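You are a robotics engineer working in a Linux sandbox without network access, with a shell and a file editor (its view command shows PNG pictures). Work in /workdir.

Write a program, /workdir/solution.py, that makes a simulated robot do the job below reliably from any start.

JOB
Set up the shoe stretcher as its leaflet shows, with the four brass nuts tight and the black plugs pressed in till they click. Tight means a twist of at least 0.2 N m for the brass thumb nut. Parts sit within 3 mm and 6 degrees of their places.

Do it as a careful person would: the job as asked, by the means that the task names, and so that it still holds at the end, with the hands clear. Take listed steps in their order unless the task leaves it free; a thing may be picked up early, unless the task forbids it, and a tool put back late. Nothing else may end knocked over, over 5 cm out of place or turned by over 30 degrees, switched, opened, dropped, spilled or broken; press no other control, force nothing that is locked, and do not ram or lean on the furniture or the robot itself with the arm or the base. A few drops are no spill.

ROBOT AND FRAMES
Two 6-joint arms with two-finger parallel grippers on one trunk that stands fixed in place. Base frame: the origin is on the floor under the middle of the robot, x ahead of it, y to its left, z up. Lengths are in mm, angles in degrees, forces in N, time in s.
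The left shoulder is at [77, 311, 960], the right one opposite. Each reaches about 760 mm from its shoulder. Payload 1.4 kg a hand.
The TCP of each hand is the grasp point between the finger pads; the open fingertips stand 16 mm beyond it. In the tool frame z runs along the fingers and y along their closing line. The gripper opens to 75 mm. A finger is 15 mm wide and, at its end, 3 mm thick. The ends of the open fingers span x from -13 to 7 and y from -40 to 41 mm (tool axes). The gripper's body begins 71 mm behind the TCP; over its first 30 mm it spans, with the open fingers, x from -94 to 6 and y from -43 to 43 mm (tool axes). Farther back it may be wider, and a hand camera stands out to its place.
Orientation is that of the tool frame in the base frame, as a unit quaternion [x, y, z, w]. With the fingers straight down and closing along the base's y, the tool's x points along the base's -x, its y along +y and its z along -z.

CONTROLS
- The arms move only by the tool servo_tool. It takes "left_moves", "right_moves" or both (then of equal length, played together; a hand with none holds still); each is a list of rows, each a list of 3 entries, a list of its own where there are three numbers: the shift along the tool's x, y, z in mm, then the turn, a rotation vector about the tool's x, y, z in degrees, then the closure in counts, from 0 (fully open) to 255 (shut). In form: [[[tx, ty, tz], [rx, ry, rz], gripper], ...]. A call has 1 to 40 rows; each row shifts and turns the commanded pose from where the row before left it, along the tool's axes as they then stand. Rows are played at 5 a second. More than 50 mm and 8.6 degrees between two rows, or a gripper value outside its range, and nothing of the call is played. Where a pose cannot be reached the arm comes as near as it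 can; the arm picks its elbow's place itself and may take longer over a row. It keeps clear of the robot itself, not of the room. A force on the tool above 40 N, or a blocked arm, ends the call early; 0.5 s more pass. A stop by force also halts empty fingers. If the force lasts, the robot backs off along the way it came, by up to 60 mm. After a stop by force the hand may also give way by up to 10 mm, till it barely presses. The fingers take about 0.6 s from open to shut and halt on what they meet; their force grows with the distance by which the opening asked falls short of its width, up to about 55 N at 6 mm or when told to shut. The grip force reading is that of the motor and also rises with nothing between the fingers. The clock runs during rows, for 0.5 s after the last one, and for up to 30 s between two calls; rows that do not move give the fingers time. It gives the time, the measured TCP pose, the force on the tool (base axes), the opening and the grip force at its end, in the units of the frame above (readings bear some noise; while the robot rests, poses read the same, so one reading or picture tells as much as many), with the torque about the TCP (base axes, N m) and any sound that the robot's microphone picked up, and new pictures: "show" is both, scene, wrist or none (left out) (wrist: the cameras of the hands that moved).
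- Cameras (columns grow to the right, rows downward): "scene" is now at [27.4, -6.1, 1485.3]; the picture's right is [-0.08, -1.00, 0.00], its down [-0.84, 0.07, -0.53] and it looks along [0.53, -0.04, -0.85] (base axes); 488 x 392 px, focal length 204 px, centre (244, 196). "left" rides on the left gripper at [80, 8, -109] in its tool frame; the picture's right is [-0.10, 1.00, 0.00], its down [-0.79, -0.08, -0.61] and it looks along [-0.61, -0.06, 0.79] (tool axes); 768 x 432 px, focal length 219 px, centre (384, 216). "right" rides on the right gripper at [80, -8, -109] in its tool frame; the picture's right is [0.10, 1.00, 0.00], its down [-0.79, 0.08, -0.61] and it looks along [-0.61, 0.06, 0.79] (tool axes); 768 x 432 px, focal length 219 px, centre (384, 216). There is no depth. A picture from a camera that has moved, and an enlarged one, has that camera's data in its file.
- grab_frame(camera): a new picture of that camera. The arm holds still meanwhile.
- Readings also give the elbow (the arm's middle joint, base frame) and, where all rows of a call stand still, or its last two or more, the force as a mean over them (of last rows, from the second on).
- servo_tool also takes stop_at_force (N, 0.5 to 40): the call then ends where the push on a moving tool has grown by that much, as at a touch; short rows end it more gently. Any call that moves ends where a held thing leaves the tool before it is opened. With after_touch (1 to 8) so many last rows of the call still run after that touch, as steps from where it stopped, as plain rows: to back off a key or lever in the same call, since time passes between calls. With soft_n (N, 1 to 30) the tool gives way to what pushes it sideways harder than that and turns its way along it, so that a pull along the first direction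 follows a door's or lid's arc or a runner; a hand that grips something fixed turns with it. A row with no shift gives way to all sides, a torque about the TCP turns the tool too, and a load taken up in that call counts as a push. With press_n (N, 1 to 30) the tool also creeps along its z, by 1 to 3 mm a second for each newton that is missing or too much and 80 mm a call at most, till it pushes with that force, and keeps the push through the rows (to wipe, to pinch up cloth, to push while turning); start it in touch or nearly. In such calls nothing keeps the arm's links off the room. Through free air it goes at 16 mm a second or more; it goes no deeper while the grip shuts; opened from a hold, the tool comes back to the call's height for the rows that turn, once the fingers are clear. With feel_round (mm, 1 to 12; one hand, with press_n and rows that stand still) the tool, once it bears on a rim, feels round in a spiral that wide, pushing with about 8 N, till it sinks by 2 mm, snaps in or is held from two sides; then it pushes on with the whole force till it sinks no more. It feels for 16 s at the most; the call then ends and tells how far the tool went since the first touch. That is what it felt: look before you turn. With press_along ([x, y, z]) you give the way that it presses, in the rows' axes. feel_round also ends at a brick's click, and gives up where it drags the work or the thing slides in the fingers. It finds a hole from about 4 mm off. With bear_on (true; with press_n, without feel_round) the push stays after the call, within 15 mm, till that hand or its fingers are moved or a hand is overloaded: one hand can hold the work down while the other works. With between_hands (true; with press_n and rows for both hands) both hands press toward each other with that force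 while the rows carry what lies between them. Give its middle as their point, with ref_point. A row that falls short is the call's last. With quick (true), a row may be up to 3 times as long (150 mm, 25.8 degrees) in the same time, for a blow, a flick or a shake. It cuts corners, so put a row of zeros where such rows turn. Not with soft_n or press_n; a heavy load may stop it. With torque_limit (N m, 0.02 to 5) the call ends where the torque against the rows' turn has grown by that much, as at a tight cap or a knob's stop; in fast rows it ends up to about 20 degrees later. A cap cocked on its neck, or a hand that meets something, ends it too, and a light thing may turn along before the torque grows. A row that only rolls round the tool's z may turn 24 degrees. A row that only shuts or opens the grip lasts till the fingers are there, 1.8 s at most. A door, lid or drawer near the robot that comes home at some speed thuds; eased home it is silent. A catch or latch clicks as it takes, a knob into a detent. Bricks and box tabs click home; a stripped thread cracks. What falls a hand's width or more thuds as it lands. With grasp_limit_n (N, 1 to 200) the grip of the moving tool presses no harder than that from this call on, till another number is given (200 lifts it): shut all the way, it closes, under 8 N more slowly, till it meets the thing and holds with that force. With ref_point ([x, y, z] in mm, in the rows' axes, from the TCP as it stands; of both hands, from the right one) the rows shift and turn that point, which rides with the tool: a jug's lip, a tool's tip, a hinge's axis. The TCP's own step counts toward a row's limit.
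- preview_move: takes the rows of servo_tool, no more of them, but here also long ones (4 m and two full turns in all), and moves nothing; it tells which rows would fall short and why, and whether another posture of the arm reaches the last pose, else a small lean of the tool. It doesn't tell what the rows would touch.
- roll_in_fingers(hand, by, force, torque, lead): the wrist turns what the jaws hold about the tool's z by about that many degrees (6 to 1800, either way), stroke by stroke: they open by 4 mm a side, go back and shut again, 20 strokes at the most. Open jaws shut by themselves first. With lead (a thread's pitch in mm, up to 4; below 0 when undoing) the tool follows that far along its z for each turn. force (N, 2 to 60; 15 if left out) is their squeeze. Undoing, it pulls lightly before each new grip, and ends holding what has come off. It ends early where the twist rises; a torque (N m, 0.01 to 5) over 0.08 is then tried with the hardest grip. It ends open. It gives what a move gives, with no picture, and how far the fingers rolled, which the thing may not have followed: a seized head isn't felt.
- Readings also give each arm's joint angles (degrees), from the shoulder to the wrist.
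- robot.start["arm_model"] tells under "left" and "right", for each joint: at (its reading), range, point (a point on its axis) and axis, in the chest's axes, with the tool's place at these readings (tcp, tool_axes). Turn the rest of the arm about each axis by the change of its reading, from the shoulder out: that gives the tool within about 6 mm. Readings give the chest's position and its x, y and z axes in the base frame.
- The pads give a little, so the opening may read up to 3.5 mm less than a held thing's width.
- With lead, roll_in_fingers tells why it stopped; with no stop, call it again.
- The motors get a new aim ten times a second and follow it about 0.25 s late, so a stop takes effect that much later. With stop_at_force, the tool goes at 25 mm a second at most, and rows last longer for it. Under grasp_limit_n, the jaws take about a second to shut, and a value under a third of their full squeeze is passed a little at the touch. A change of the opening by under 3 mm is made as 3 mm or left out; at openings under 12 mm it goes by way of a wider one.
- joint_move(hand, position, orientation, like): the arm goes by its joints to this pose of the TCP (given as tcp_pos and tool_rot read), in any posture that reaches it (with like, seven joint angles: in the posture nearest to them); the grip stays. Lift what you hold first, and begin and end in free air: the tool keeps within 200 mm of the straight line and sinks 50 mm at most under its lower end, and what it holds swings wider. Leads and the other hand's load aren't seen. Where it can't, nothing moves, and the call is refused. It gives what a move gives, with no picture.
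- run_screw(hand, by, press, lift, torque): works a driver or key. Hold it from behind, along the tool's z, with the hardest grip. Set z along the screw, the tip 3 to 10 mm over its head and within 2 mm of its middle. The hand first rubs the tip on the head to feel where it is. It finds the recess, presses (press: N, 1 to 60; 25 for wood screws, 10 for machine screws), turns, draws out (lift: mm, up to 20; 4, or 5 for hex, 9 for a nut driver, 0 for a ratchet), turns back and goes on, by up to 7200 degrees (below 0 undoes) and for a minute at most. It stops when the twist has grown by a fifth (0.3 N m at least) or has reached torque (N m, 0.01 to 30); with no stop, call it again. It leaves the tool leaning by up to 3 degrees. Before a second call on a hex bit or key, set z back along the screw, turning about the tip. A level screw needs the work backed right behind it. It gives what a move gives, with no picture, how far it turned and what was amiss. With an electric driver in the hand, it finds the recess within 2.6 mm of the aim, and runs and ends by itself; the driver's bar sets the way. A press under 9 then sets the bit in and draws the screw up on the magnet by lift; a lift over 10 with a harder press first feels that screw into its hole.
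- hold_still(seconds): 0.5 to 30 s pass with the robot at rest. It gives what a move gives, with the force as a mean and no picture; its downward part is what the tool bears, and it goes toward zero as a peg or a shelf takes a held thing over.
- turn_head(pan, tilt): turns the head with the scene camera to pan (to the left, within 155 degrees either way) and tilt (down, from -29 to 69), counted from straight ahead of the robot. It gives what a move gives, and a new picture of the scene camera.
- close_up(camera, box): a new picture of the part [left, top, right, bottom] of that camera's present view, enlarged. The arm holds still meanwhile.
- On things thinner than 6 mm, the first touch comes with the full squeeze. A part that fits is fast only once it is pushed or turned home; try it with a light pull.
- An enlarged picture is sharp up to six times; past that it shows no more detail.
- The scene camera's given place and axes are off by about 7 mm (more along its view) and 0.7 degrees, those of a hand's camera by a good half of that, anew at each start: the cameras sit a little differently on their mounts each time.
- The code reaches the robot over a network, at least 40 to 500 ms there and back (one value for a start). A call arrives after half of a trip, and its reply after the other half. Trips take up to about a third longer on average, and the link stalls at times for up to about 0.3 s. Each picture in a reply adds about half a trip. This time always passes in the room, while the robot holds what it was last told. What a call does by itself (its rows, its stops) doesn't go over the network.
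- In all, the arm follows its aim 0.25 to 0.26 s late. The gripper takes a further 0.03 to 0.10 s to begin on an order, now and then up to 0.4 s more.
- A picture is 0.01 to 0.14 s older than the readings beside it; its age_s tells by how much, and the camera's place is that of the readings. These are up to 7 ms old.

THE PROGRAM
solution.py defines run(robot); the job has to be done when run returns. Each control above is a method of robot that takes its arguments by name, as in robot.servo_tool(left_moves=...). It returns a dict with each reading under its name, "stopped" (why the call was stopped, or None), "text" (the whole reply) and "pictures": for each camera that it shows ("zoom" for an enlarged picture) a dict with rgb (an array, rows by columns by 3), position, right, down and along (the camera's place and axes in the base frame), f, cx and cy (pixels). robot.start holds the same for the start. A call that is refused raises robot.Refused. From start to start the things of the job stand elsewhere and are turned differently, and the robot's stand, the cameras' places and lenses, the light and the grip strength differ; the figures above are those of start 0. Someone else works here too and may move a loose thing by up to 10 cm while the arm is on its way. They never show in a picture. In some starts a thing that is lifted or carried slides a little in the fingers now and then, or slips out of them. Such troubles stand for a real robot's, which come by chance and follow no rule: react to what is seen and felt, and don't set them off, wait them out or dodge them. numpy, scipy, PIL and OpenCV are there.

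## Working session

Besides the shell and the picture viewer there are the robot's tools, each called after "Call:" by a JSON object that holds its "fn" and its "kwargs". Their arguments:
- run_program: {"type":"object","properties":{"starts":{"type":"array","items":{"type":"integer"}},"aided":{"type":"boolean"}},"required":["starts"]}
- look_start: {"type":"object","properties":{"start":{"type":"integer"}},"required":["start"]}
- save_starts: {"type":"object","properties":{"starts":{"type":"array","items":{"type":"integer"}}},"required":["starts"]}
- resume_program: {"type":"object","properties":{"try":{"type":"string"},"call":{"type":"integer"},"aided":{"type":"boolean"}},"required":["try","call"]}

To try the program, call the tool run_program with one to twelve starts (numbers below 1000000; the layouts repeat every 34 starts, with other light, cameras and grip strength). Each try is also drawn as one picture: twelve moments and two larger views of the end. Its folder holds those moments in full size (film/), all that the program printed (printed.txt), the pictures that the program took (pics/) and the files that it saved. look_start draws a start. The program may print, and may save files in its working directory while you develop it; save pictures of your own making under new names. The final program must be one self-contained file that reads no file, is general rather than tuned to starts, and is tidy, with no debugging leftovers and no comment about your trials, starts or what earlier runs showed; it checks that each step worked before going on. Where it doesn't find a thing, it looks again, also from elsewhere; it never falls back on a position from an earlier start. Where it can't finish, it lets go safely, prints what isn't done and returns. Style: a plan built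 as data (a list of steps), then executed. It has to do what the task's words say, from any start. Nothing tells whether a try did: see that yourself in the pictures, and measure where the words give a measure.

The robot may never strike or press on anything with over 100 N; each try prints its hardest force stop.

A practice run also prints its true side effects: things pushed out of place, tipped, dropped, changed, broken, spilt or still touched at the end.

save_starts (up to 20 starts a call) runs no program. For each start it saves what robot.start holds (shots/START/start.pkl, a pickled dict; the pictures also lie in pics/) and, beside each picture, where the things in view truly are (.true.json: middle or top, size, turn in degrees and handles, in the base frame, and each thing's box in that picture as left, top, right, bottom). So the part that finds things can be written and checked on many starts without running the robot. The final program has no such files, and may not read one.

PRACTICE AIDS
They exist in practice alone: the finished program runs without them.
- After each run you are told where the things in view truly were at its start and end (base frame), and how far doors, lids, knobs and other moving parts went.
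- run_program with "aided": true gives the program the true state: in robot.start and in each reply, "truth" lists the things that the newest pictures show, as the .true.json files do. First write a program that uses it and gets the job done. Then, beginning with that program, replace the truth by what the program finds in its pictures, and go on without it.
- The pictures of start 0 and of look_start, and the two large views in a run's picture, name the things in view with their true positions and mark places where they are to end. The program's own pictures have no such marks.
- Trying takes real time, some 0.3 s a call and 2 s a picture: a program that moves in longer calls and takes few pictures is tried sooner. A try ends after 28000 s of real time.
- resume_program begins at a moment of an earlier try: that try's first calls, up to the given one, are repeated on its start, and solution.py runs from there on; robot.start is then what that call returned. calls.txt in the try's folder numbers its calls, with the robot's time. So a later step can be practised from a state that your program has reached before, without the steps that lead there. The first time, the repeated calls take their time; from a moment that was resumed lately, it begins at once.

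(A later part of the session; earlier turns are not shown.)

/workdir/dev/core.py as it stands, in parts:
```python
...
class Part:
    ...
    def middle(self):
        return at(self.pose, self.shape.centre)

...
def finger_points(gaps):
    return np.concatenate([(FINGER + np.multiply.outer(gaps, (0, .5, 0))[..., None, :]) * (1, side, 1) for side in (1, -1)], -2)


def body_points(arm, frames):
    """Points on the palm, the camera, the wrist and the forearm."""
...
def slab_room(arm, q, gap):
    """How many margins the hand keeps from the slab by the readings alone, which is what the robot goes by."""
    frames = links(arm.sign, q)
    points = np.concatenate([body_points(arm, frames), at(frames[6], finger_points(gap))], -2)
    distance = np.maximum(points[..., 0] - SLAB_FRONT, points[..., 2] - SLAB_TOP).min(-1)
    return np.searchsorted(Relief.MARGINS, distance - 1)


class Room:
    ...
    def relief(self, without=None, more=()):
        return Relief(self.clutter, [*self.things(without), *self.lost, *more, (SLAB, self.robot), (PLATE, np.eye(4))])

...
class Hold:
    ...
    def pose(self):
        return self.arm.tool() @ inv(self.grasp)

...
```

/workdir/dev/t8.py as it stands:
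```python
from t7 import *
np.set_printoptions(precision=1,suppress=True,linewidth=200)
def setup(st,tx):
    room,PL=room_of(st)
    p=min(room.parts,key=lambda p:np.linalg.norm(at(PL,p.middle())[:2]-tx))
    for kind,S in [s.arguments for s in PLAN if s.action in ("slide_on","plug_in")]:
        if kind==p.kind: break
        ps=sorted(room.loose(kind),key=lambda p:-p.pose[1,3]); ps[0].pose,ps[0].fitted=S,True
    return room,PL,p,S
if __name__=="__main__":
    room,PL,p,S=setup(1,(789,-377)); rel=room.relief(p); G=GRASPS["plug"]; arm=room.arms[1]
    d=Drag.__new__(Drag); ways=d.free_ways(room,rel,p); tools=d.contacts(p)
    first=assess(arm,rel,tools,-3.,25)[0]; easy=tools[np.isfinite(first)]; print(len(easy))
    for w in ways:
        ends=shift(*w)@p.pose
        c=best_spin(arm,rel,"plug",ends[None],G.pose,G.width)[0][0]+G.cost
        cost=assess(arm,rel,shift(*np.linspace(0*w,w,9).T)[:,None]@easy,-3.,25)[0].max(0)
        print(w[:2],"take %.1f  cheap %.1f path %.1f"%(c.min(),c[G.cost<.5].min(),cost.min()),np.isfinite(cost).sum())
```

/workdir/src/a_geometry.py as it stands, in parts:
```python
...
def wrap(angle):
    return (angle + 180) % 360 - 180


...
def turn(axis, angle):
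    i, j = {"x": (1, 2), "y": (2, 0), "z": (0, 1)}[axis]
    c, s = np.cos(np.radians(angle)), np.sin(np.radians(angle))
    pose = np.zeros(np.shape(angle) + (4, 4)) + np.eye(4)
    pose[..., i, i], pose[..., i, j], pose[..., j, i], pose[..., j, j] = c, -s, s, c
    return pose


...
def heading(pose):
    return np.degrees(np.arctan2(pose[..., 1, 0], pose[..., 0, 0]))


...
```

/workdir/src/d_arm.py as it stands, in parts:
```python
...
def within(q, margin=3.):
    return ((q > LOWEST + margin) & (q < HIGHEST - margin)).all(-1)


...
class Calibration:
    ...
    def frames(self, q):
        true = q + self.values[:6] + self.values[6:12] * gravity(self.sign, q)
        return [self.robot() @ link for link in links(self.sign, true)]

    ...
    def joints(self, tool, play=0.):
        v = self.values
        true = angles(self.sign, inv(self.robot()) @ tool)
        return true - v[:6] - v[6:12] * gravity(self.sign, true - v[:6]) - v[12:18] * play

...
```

```bash
cd /workdir/dev; cat > t10.py <<'E'
from t8 import *
def desc(T): 
    return "yaw %.0f tilt %.0f aside %.0f"%(wrap(heading(T@turn("z",90))-90+180+180), np.degrees(np.arcsin(T[2,0]))*-1, np.degrees(np.arcsin(T[2,1])))
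room,PL,p,S=setup(3,(195,-369)); rel=room.relief(p); G=GRASPS["wedge"]; arm=room.arms[1]
print([(o.kind,at(PL,o.middle())[:2].round()) for o in room.parts if np.linalg.norm(o.middle()-p.middle())<150])
T=p.pose@G.pose; q=arm.calibration.joints(T); ok=within(q); print(ok.sum(),len(ok))
for g in np.nonzero(G.firm&(G.cost<.35))[0]:
    if not np.isfinite(q[g]).all() or abs(q[g,5])>125: continue
    fr=arm.calibration.frames(q[g]); B=body_points(arm,fr); F=at(fr[6],finger_points(G.width[g]+11))
    bad=[i for i in range(len(B)) if rel.room(B[i:i+1],3,1)==0]
    print(g,desc(T[g]),q[g],within(q[g]),"body",rel.room(B,3,1),"fing",rel.room(F,1,0),"slab",slab_room(arm,q[g],40.),bad[:3],at(PL,B[bad[0]]) if bad else "")
E
python3 t10.py | head -40
```

```text
[('heel block', array([ 245., -293.])), ('wedge', array([ 196., -370.]))]
1119 2552
0 yaw 18 tilt -30 aside 0 [ -8.5  32.8 135.   39.2 103.3 -24. ] True body 0 fing 0 slab 1 [0, 1, 2] [ 298.6 -379.1  766.9]
1 yaw 18 tilt -25 aside 0 [ -9.9  27.9 139.1  35.1 101.7 -26.2] True body 0 fing 0 slab 2 [0, 1, 2] [ 297.4 -379.5  776.6]
2 yaw 18 tilt -20 aside 0 [-11.5  23.1 143.1  31.   99.9 -28.6] True body 0 fing 0 slab 2 [1, 2, 8] [ 290.8 -367.   786.2]
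3 yaw 18 tilt -15 aside 0 [-13.4  18.3 147.1  27.1  97.9 -31.1] True body 0 fing 0 slab 2 [1, 2, 9] [ 288.  -367.9  795.5]
4 yaw 18 tilt -10 aside 0 [-15.6  13.7 151.   23.4  95.6 -33.8] True body 0 fing 0 slab 2 [1, 2, 9] [ 284.4 -369.1  804.4]
5 yaw 18 tilt -5 aside 0 [-18.2   9.1 154.7  19.9  93.  -36.7] True body 0 fing 0 slab 2 [2, 9, 55] [ 275.6 -357.3  813. ]
6 yaw 18 tilt 0 aside 0 [-21.3   4.7 158.3  16.6  90.  -39.9] True body 0 fing 0 slab 0 [2, 54, 55] [ 270.6 -359.   821. ]
7 yaw 18 tilt 5 aside 0 [-24.8   0.3 161.6  14.1  86.5 -43.4] True body 0 fing 0 slab 0 [53, 54, 55] [ 161.  -366.4  820.7]
8 yaw 18 tilt 10 aside 0 [-29.   -3.8 164.6  11.9  82.6 -47.2] True body 0 fing 0 slab 0 [47, 48, 52] [ 164.7 -350.4  822.4]
9 yaw 18 tilt 15 aside 0 [-33.9  -7.3 167.4  10.2  78.1 -51.5] True body 0 fing 0 slab 0 [46, 47, 48] [ 163.9 -365.5  822.3]
10 yaw 18 tilt 20 aside 0 [-39.4 -10.  169.7   8.9  73.1 -56.4] True body 0 fing 0 slab 0 [41, 45, 46] [ 162.4 -336.4  826.5]
11 yaw 18 tilt 25 aside 0 [-45.6 -11.5 171.6   8.1  67.5 -62. ] True body 0 fing 0 slab 0 [40, 41, 44] [ 161.3 -351.5  826.4]
12 yaw 18 tilt 30 aside 0 [-52.5 -11.4 172.9   7.5  61.6 -68.5] False body 0 fing 0 slab 0 [34, 38, 39] [ 163.1 -336.2  832.9]
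13 yaw 18 tilt 35 aside 0 [-59.7  -9.3 173.5   7.4  55.7 -75.9] False body 0 fing 0 slab 0 [33, 34, 37] [ 161.5 -351.5  832.7]
14 yaw 18 tilt 40 aside 0 [-67.1  -5.1 173.3   8.   50.  -84.5] False body 0 fing 0 slab 0 [27, 31, 32] [ 161.4 -336.7  841.1]
15 yaw 18 tilt 45 aside 0 [-74.3   1.  172.1   9.7  44.9 -94.2] False body 0 fing 0 slab 0 [20, 25, 26] [ 164.4 -335.7  850.7]
16 yaw 18 tilt 50 aside 0 [ -81.1    8.5  169.9   12.8   40.8 -104.9] True body 0 fing 0 slab 0 [19, 20, 24] [ 161.4 -351.5  850.3]
17 yaw 18 tilt 55 aside 0 [ -87.2   16.8  166.9   17.6   37.8 -116.3] False body 0 fing 0 slab 0 [12, 13, 17] [ 161.7 -351.4  860.9]
36 yaw -162 tilt -30 aside 0 [-89.3  17.8 169.8   2.5  61.5  69.5] True body 0 fing 0 slab 0 [0, 1, 2] [  59.2 -371.2  766.9]
37 yaw -162 tilt -25 aside 0 [-83.5  10.9 171.6   2.9  65.5  76.6] True body 0 fing 0 slab 0 [0, 1, 2] [  60.5 -370.8  776.6]
38 yaw -162 tilt -20 aside 0 [-77.    4.6 172.7   4.6  70.   84. ] False body 0 fing 0 slab 0 [0, 1, 2] [  62.5 -370.1  786.2]
39 yaw -162 tilt -15 aside 0 [-69.9  -0.8 172.9   7.2  74.9  91.5] False body 0 fing 0 slab 0 [0, 1, 2] [  65.4 -369.1  795.5]
40 yaw -162 tilt -10 aside 0 [-62.6  -4.6 172.4  10.3  80.1  98.9] False body 0 fing 0 slab 0 [0, 1, 2] [  69.  -367.9  804.5]
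41 yaw -162 tilt -5 aside 0 [-55.3  -6.5 171.2  13.6  85.2 106.2] True body 0 fing 0 slab 0 [0, 1, 2] [  73.3 -366.5  813. ]
42 yaw -162 tilt 0 aside 0 [-48.2  -6.6 169.4  16.9  90.  113.1] True body 0 fing 0 slab 0 [0, 1, 2] [  78.3 -364.8  821. ]
43 yaw -162 tilt 5 aside 0 [-41.7  -5.6 167.   20.8  94.4 119.7] False body 0 fing 0 slab 0 [0, 1, 2] [  84.  -362.8  829.5]
72 yaw 18 tilt -30 aside 0 [ -6.9  34.5 131.2  41.7 102.5 -22.5] True body 0 fing 0 slab 9 [0, 1, 2] [ 313.8 -374.   766.9]
73 yaw 18 tilt -25 aside 0 [ -8.1  29.7 135.4  37.3 101.  -24.5] True body 0 fing 0 slab 9 [0, 1, 2] [ 312.5 -374.4  776.6]
74 yaw 18 tilt -20 aside 0 [ -9.5  25.  139.6  33.   99.3 -26.7] True body 0 fing 0 slab 9 [0, 1, 2] [ 310.5 -375.1  786.2]
75 yaw 18 tilt -15 aside 0 [-11.2  20.3 143.7  28.8  97.4 -29. ] True body 0 fing 0 slab 9 [1, 2, 8] [ 303.2 -362.8  795.5]
76 yaw 18 tilt -10 aside 0 [-13.1  15.7 147.7  24.8  95.3 -31.4] True body 0 fing 0 slab 9 [1, 2, 8] [ 299.6 -364.   804.4]
77 yaw 18 tilt -5 aside 0 [-15.4  11.3 151.6  20.9  92.8 -33.9] True body 0 fing 0 slab 8 [2, 9] [ 290.8 -352.2  813. ]
78 yaw 18 tilt 0 aside 0 [-18.    7.  155.4  17.1  90.  -36.7] True body 0 fing 1 slab 6 [2, 9] [ 285.7 -353.9  821. ]
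79 yaw 18 tilt 5 aside 0 [-21.1   2.7 159.   14.   86.8 -39.7] True body 0 fing 3 slab 0 [17, 69, 72] [ 248.4 -351.7  827. ]
80 yaw 18 tilt 10 aside 0 [-24.7  -1.3 162.4  11.2  83.1 -42.9] True body 0 fing 0 slab 0 [55, 68, 69] [ 162.  -336.5  819.9]
81 yaw 18 tilt 15 aside 0 [-28.9  -4.9 165.5   8.7  78.9 -46.6] True body 0 fing 0 slab 0 [54, 55, 66] [ 161.4 -351.5  818.5]
82 yaw 18 tilt 20 aside 0 [-33.8  -7.8 168.3   6.5  74.2 -50.7] True body 0 fing 0 slab 0 [48, 53, 54] [ 164.8 -335.6  821.6]
83 yaw 18 tilt 25 aside 0 [-39.2  -9.8 170.7   4.6  68.9 -55.3] True body 0 fing 0 slab 0 [47, 48, 52] [ 164.1 -350.6  820.3]
```

```bash
cd /workdir; ls; ls src dev; wc -l src/*
```

```text
build.py
dev
mont.py
pics
runs
shots
solution.py
src
start0
v
dev:
__pycache__
cal_008_start3.pkl
cal_008_start7.pkl
calfit.py
calk_3_left.pkl
calk_3_right.pkl
calk_7_left.pkl
calk_7_right.pkl
ck
core.py
crops.py
data.py
e1.py
e2.py
ed.py
handrect.py
hull.py
kin.py
lab.py
lagfit.py
layouts.pkl
lg.py
lq.py
ortho.py
platefit.py
platev.pkl
plot.py
probe.py
reach.py
refit.py
shapefit.py
shapes.pkl
t1.py
t10.py
t11.py
t2.py
t3.py
t4.py
t5.py
t6.py
t7.py
t8.py
t9.py
truth.pkl
views_nut.pkl
views_plug.pkl
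vis.py

src:
a_geometry.py
b_shapes.py
c_vision.py
d_arm.py
e_search.py
f_room.py
g_plans.py
h_job.py
i_hands.py
z_plan.py
   153 src/a_geometry.py
   125 src/b_shapes.py
   144 src/c_vision.py
   322 src/d_arm.py
   167 src/e_search.py
   166 src/f_room.py
   269 src/g_plans.py
   209 src/h_job.py
   423 src/i_hands.py
    85 src/z_plan.py
  2063 total
```

```bash
cd /workdir; cat src/a_geometry.py src/b_shapes.py; cat build.py; cat solution.py
```

```text
from collections import namedtuple
from itertools import product

import cv2
import numpy as np
from scipy import ndimage, stats
from scipy.spatial import ConvexHull
from scipy.spatial.transform import Rotation

# ---------------------------------------------------------------- geometry
# Poses are 4 x 4 matrices (or stacks of them); mm and degrees throughout.


def unit(v):
    return v / np.maximum(np.linalg.norm(v, axis=-1, keepdims=True), 1e-12)


def ramp(x, zero, one):
    return np.clip((x - zero) / (one - zero), 0, 1)


def wrap(angle):
    return (angle + 180) % 360 - 180


def shift(x=0., y=0., z=0.):
    pose = np.zeros(np.broadcast(x, y, z).shape + (4, 4)) + np.eye(4)
    pose[..., 0, 3], pose[..., 1, 3], pose[..., 2, 3] = x, y, z
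    return pose


def turn(axis, angle):
    i, j = {"x": (1, 2), "y": (2, 0), "z": (0, 1)}[axis]
    c, s = np.cos(np.radians(angle)), np.sin(np.radians(angle))
    pose = np.zeros(np.shape(angle) + (4, 4)) + np.eye(4)
    pose[..., i, i], pose[..., i, j], pose[..., j, i], pose[..., j, j] = c, -s, s, c
    return pose


def frame(axes, origin):
    pose = np.zeros(np.shape(axes)[:-2] + (4, 4)) + np.eye(4)
    pose[..., :3, :3], pose[..., :3, 3] = axes, origin
    return pose


def inv(pose):
    axes = np.swapaxes(pose[..., :3, :3], -1, -2)
    return frame(axes, -(axes @ pose[..., :3, 3:])[..., 0])


def at(pose, points):
    return np.asarray(points, float) @ np.swapaxes(pose[..., :3, :3], -1, -2) + (
        pose[:3, 3] if pose.ndim == 2 else pose[..., None, :3, 3])


def twist(six):
    """The pose with this shift and rotation vector."""
    six = np.asarray(six, float)
    axes = Rotation.from_rotvec(six[..., 3:].reshape(-1, 3), degrees=True).as_matrix()
    return frame(axes.reshape(six.shape[:-1] + (3, 3)), six[..., :3])


def untwist(pose):
    vector = Rotation.from_matrix(pose[..., :3, :3].reshape(-1, 3, 3)).as_rotvec(degrees=True)
    return np.concatenate([pose[..., :3, 3], vector.reshape(pose.shape[:-2] + (3,))], -1)


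def spread(*deviations):
    return np.diag(np.square(np.array(deviations, float)))


def carried(covariance, pose):
    """The covariance of a small twist of a frame, as felt by a frame at pose in it."""
    axes, (x, y, z) = pose[:3, :3].T, np.radians(pose[:3, 3])
    lever = np.array([[0, z, -y], [-z, 0, x], [y, -x, 0]])
    carry = np.block([[axes, axes @ lever], [np.zeros((3, 3)), axes]])
    return carry @ covariance @ carry.T


def heading(pose):
    return np.degrees(np.arctan2(pose[..., 1, 0], pose[..., 0, 0]))


def lean(pose):
    return np.degrees(np.arccos(np.clip(pose[..., 2, 2], -1, 1)))


def circle(radius, z, x=0., y=0., n=24):
    a = np.arange(n) * 2 * np.pi / n
    return np.c_[x + radius * np.cos(a), y + radius * np.sin(a), np.full(n, float(z))]


def lathe(profile, x=0., y=0., n=24):
    return np.vstack([circle(radius, z, x, y, n) for radius, z in profile])


def box(xs, ys, zs):
    return np.array([(x, y, z) for x in xs for y in ys for z in zs], float)


class Solid:
    """A convex piece, with points sampled along its edges."""

    def __init__(self, points, stuff=None, step=2.):
        hull = ConvexHull(points)
        self.stuff, self.points = stuff, hull.points[hull.vertices]
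        self.planes = hull.equations[np.unique(hull.equations.round(4), axis=0, return_index=True)[1]]
        self.centre = (self.points.min(0) + self.points.max(0)) / 2
        self.radius = np.linalg.norm(self.points - self.centre, axis=1).max()
        face, k = np.nonzero(hull.neighbors > np.arange(len(hull.neighbors))[:, None])
        one, two = hull.equations[face, :3], hull.equations[hull.neighbors[face, k], :3]
        a, b = (hull.points[hull.simplices[face, (k + i) % 3]] for i in (1, 2))
        length = np.linalg.norm(b - a, axis=1)
        count = np.ceil(length / step).astype(int) * ((one * two).sum(1) < 1 - 1e-7)
        edge = np.repeat(np.arange(len(a)), count)
        part = (np.arange(len(edge)) - np.repeat(np.cumsum(count) - count, count) + .5) / count[edge]
        self.samples = a[edge] + part[:, None] * (b - a)[edge]
        self.along, self.length = unit(b - a)[edge], length[edge] / count[edge]
        self.one, self.two = one[edge], two[edge]

    def outline(self, eye):
        """Points, directions, outward directions and lengths of the outline as seen from eye."""
        ray = eye - self.samples
        k = ((self.one * ray).sum(1) > 0) != ((self.two * ray).sum(1) > 0)
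        return self.samples[k], self.along[k], (self.one + self.two)[k], self.length[k]

    def hides(self, eye, points, grow):
        ray = points - eye
        t = np.clip(((self.centre - eye) * ray).sum(1) / (ray * ray).sum(1), 0, 1)
        near = np.linalg.norm(eye + t[:, None] * ray - self.centre, axis=1) < self.radius + grow
        if near.any():
            rate = ray[near] @ self.planes[:, :3].T
            rate[np.abs(rate) < 1e-9] = 1e-9
            t = (grow - self.planes[:, :3] @ eye - self.planes[:, 3]) / rate
            near[near] = np.where(rate < 0, t, 0).max(1) < np.minimum(np.where(rate > 0, t, 1).min(1), 1)
        return near


class Shape:
    """Convex pieces and the mouths of holes (x, y, radius) in a top face of height top(x)."""

    def __init__(self, solids, holes=(), top=None):
        self.solids, self.holes = solids, np.array(holes, float).reshape(-1, 3)
        self.points = np.vstack([solid.points for solid in solids])
        self.centre = (self.points.min(0) + self.points.max(0)) / 2
        self.radius = np.linalg.norm(self.points - self.centre, axis=1).max()
        self.top, self.rims = top, []
        for x, y, radius in holes:
            rim, out = circle(radius, 0, x, y, 16), circle(1, 0, n=16)
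            rim[:, 2] = top(rim[:, 0])
            out[:, 2] = top(rim[:, 0] + out[:, 0]) - rim[:, 2]
            along = unit(np.roll(rim, -1, 0) - np.roll(rim, 1, 0))
            self.rims.append((rim, along, out, np.full(16, radius * np.pi / 8)))


# ---------------------------------------------------------------- the kit
# The world frame is the base plate's: origin in the middle of its top, x away from the robot.
# A wooden or metal part has its origin at the foot of its rear hole and x toward its toe.

TABLE = -17.
PIN_HOLE, PLUG_HOLE = 4.45, 3.35
STRETCHER = 66.
HEEL_POST, INSTEP_POST, POST_TOP = -108., -8., 62.
DOWEL_TOP, PIN_TOP = 38.6, 16.6
INNER_PIN, OUTER_PIN = (-3., 39.), (-3., 95.)


def block(stuff, outline, height, slopes, rounding, holes, side=1):
    """A prism whose top falls off from given x on and whose upper edge is rounded."""
    def top(x):
        return height - sum(slope * np.maximum(0, x - start) for start, slope in slopes) + 0 * x

    rim = np.array(outline, float)
    ahead = unit(np.roll(rim, -1, 0) - rim)
    behind = np.roll(ahead, 1, 0)
    out = (ahead + behind)[:, ::-1] * (-1, 1) / (1 + (ahead * behind).sum(1))[:, None]
    out /= np.maximum(1, np.linalg.norm(out, axis=1, keepdims=True) / 1.5)
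    layers = [np.c_[rim, 0 * rim[:, 0]]]
    for inset, drop in ((0, 1), (.3, .3), (1, 0)) if rounding[0] > 1 else ((0, 1), (1, 0)):
        ring = rim - inset * rounding[0] * out
        layers.append(np.c_[ring, top(ring[:, 0]) - drop * rounding[1]])
    return Shape([Solid(np.vstack(layers) * (1, side, 1), stuff)], [(x, side * y, r) for x, y, r in holes], top)


def bevelled(shape, start, slope):
    """A block with its top cut off by a plane that falls from x = start on."""
    def top(x):
        return shape.top(x) - slope * np.maximum(0, x - start)

    points = shape.points
    over = points[:, 2] - shape.top(start) + slope * (points[:, 0] - start)
    above, below = over > 0, over <= 0
    part = over[above, None] / (over[above, None] - over[below])
    cut = points[above, None] + part[..., None] * (points[below] - points[above, None])
    return Shape([Solid(np.vstack([points[below], cut.reshape(-1, 3)]), shape.solids[0].stuff)], shape.holes, top)


def mirrored(half):
    return half + [(x, -y) for x, y in half[::-1] if y]


def outer_toe(side):
    outline = [(-17.3, 2), (-14.2, 11.8), (.1, 14.2), (21, 17.5), (35.5, 18.8), (50.2, 18.4), (66.5, 16),
               (78.2, 12.9), (89.9, 8.7), (100.5, 3.7), (110.8, -2.3), (123.1, -12), (129.4, -22),
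               (128.6, -26.8), (101.2, -27.4), (74.4, -26.8), (59.8, -25.3), (47.1, -23.3), (19.4, -18.4),
               (-.8, -13.8), (-13.3, -7.6)]
    holes = [(0, 0, PIN_HOLE), (95, -11, PIN_HOLE), (59.3, 0, PLUG_HOLE)]
    return block("wood", outline, 26, [(70, .08), (104, .12)], (4.6, 3.1), holes, side)


def inner_toe(side):
    outline = [(-17.2, 1), (-14.5, 6.8), (-1.1, 12.1), (19.1, 17), (46.2, 21.3), (62.7, 23.6), (75.9, 24.2),
               (100, 24.5), (123.1, 24), (135.2, 22.7), (136.2, 7.7), (128.2, -3), (117, -9.4), (106, -13.7),
               (92.6, -15.9), (79.8, -17), (69, -17.2), (54.5, -17.3), (37.8, -16.5), (9.3, -12.9), (-14.6, -9)]
    holes = [(0, 0, PIN_HOLE), (101, 5, PIN_HOLE), (67.2, .7, PLUG_HOLE)]
    return block("wood", outline, 26, [(76, .09), (92, .1)], (3.7, 2.8), holes, side)


HEEL = mirrored([(-26.1, 0), (-25.1, 9.6), (-22.3, 17), (-17.1, 22.8), (-9.4, 26.3), (0, 28.2), (11, 29),
                 (28.6, 28.9), (42.7, 28.3), (45.5, 16), (46, 0)])
INSTEP = mirrored([(-18.3, 0), (-17.5, 11.5), (-14.3, 20.9), (-8.8, 26.8), (-1.5, 29.2), (12, 28.9), (21.8, 28.1),
                   (34.9, 24.3), (42.1, 18.1), (45.6, 8.4), (46.1, 0)])
HEEL_HOLES = [(0, 0, PIN_HOLE), (24, 0, PIN_HOLE)]
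INSTEP_HOLES = [(0, 0, PIN_HOLE), (22, 0, PIN_HOLE)]

SHAPES = {
    "heel riser": block("blue", HEEL, 12, [], (.5, .5), HEEL_HOLES),
    "heel block": block("wood", HEEL, 34, [], (7.7, 6.8), HEEL_HOLES),
    "instep block": bevelled(block("brown", INSTEP, 20, [], (8, 5.5), INSTEP_HOLES), 14.9, .29),
    "wedge": block("grey", mirrored([(-12.1, 13.6), (31.1, 6.6)]), 26, [], (.6, .7), INSTEP_HOLES),
    "left inner toe": inner_toe(1),
    "right inner toe": inner_toe(-1),
    "left outer toe": outer_toe(1),
    "right outer toe": outer_toe(-1),
    # The plug's origin is under its head, the nut's in its lower face.
    "plug": Shape([Solid(lathe([(9, 0), (9, 7.8), (7.1, 11.2), (3.3, 12.7), (.5, 13)]), "black", 1.5),
                   Solid(lathe([(3, 0), (3, -8), (1.9, -9.1)], n=12), "black", 1.5)]),
    "nut": Shape([Solid(lathe([(13.5, 4.4), (13.5, 13.3), (12.8, 14)]), "brass", 1.5),
                  Solid(lathe([(9, 0), (9, 4.9)]), "brass", 1.5)], [(0, 0, 4.25)], lambda x: 14 + 0 * x),
}

PINS = [(x, side * y, top) for side in (1, -1) for x, y, top in (
    (HEEL_POST, STRETCHER, POST_TOP), (HEEL_POST + 24, STRETCHER, DOWEL_TOP),
    (INSTEP_POST, STRETCHER, POST_TOP), (INSTEP_POST + 22, STRETCHER, DOWEL_TOP),
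    (*INNER_PIN, PIN_TOP), (98, 44, PIN_TOP), (*OUTER_PIN, PIN_TOP), (92, 84, PIN_TOP))]


def base_plate():
    slab = [lathe([(15, TABLE), (15, -.7), (14.3, 0)], x, y, 16) for x in (-135, 135) for y in (-110, 110)]
    tips = [lathe([(4, top - 15)] * (top == POST_TOP) + [(3.9, top - 1.55), (3.1, top)], x, y, 16)
            for x, y, top in PINS]
    return Shape([Solid(np.vstack(slab), "red", 4)] + [Solid(tip, "steel") for tip in tips])


PLATE = base_plate()
FITTINGS = Shape([Solid(lathe([(4, 0), (4, top)], x, y, 8)) for x, y, top in PINS]
                 + [Solid(box((-58, -26), (y - 6, y + 6), (0, 12))) for y in (STRETCHER, -STRETCHER)]
                 + [Solid(lathe([(6, 0), (6, 4)], x, 0, 8)) for x in (-135, 135)])


def finger(side, gap):
    """The tip, the root and the rear wing of a finger, from sections (z, x from, x to, inside, outside)."""
    pieces = ([(16, -2.8, 5, .5, 2.2), (14.8, -4.9, 6, .1, 2.8), (4, -14.4, 6, 0, 5.3), (-13, -29.8, 5.9, .8, 7.9)],
              [(-13, -29.8, 5.9, .8, 7.9), (-33, -49, 6, 1.8, 16), (-55, -70, 6, 3, 24), (-66, -70, 6, 3, 24)],
              [(-42, -66, -50, 2, 19), (-52, -94, -50, 3, 24), (-66, -94, -50, 3, 24)])
    return [np.vstack([box((a, b), side * (gap / 2 + np.array([inside, outside])), (z,))
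                       for z, a, b, inside, outside in piece]) for piece in pieces]


PALM = box((-94, 6.5), (-42, 42), (-56, -86))


def hand_shape(gap):
    return Shape([Solid(piece) for side in (1, -1) for piece in finger(side, gap)] + [Solid(PALM)])


def fingers_shape(gap):
    return Shape([Solid(piece, "black") for side in (1, -1) for piece in finger(side, gap)[:2]])
import glob,sys
src="".join(open(f).read() for f in sorted(glob.glob("/workdir/src/[a-z]_*.py")))
open(sys.argv[1] if len(sys.argv)>1 else "/workdir/dev/core.py","w").write(src)
import sys; sys.path.insert(0,"/workdir/dev")
from lab import *
def run(robot):
    go(robot)
```

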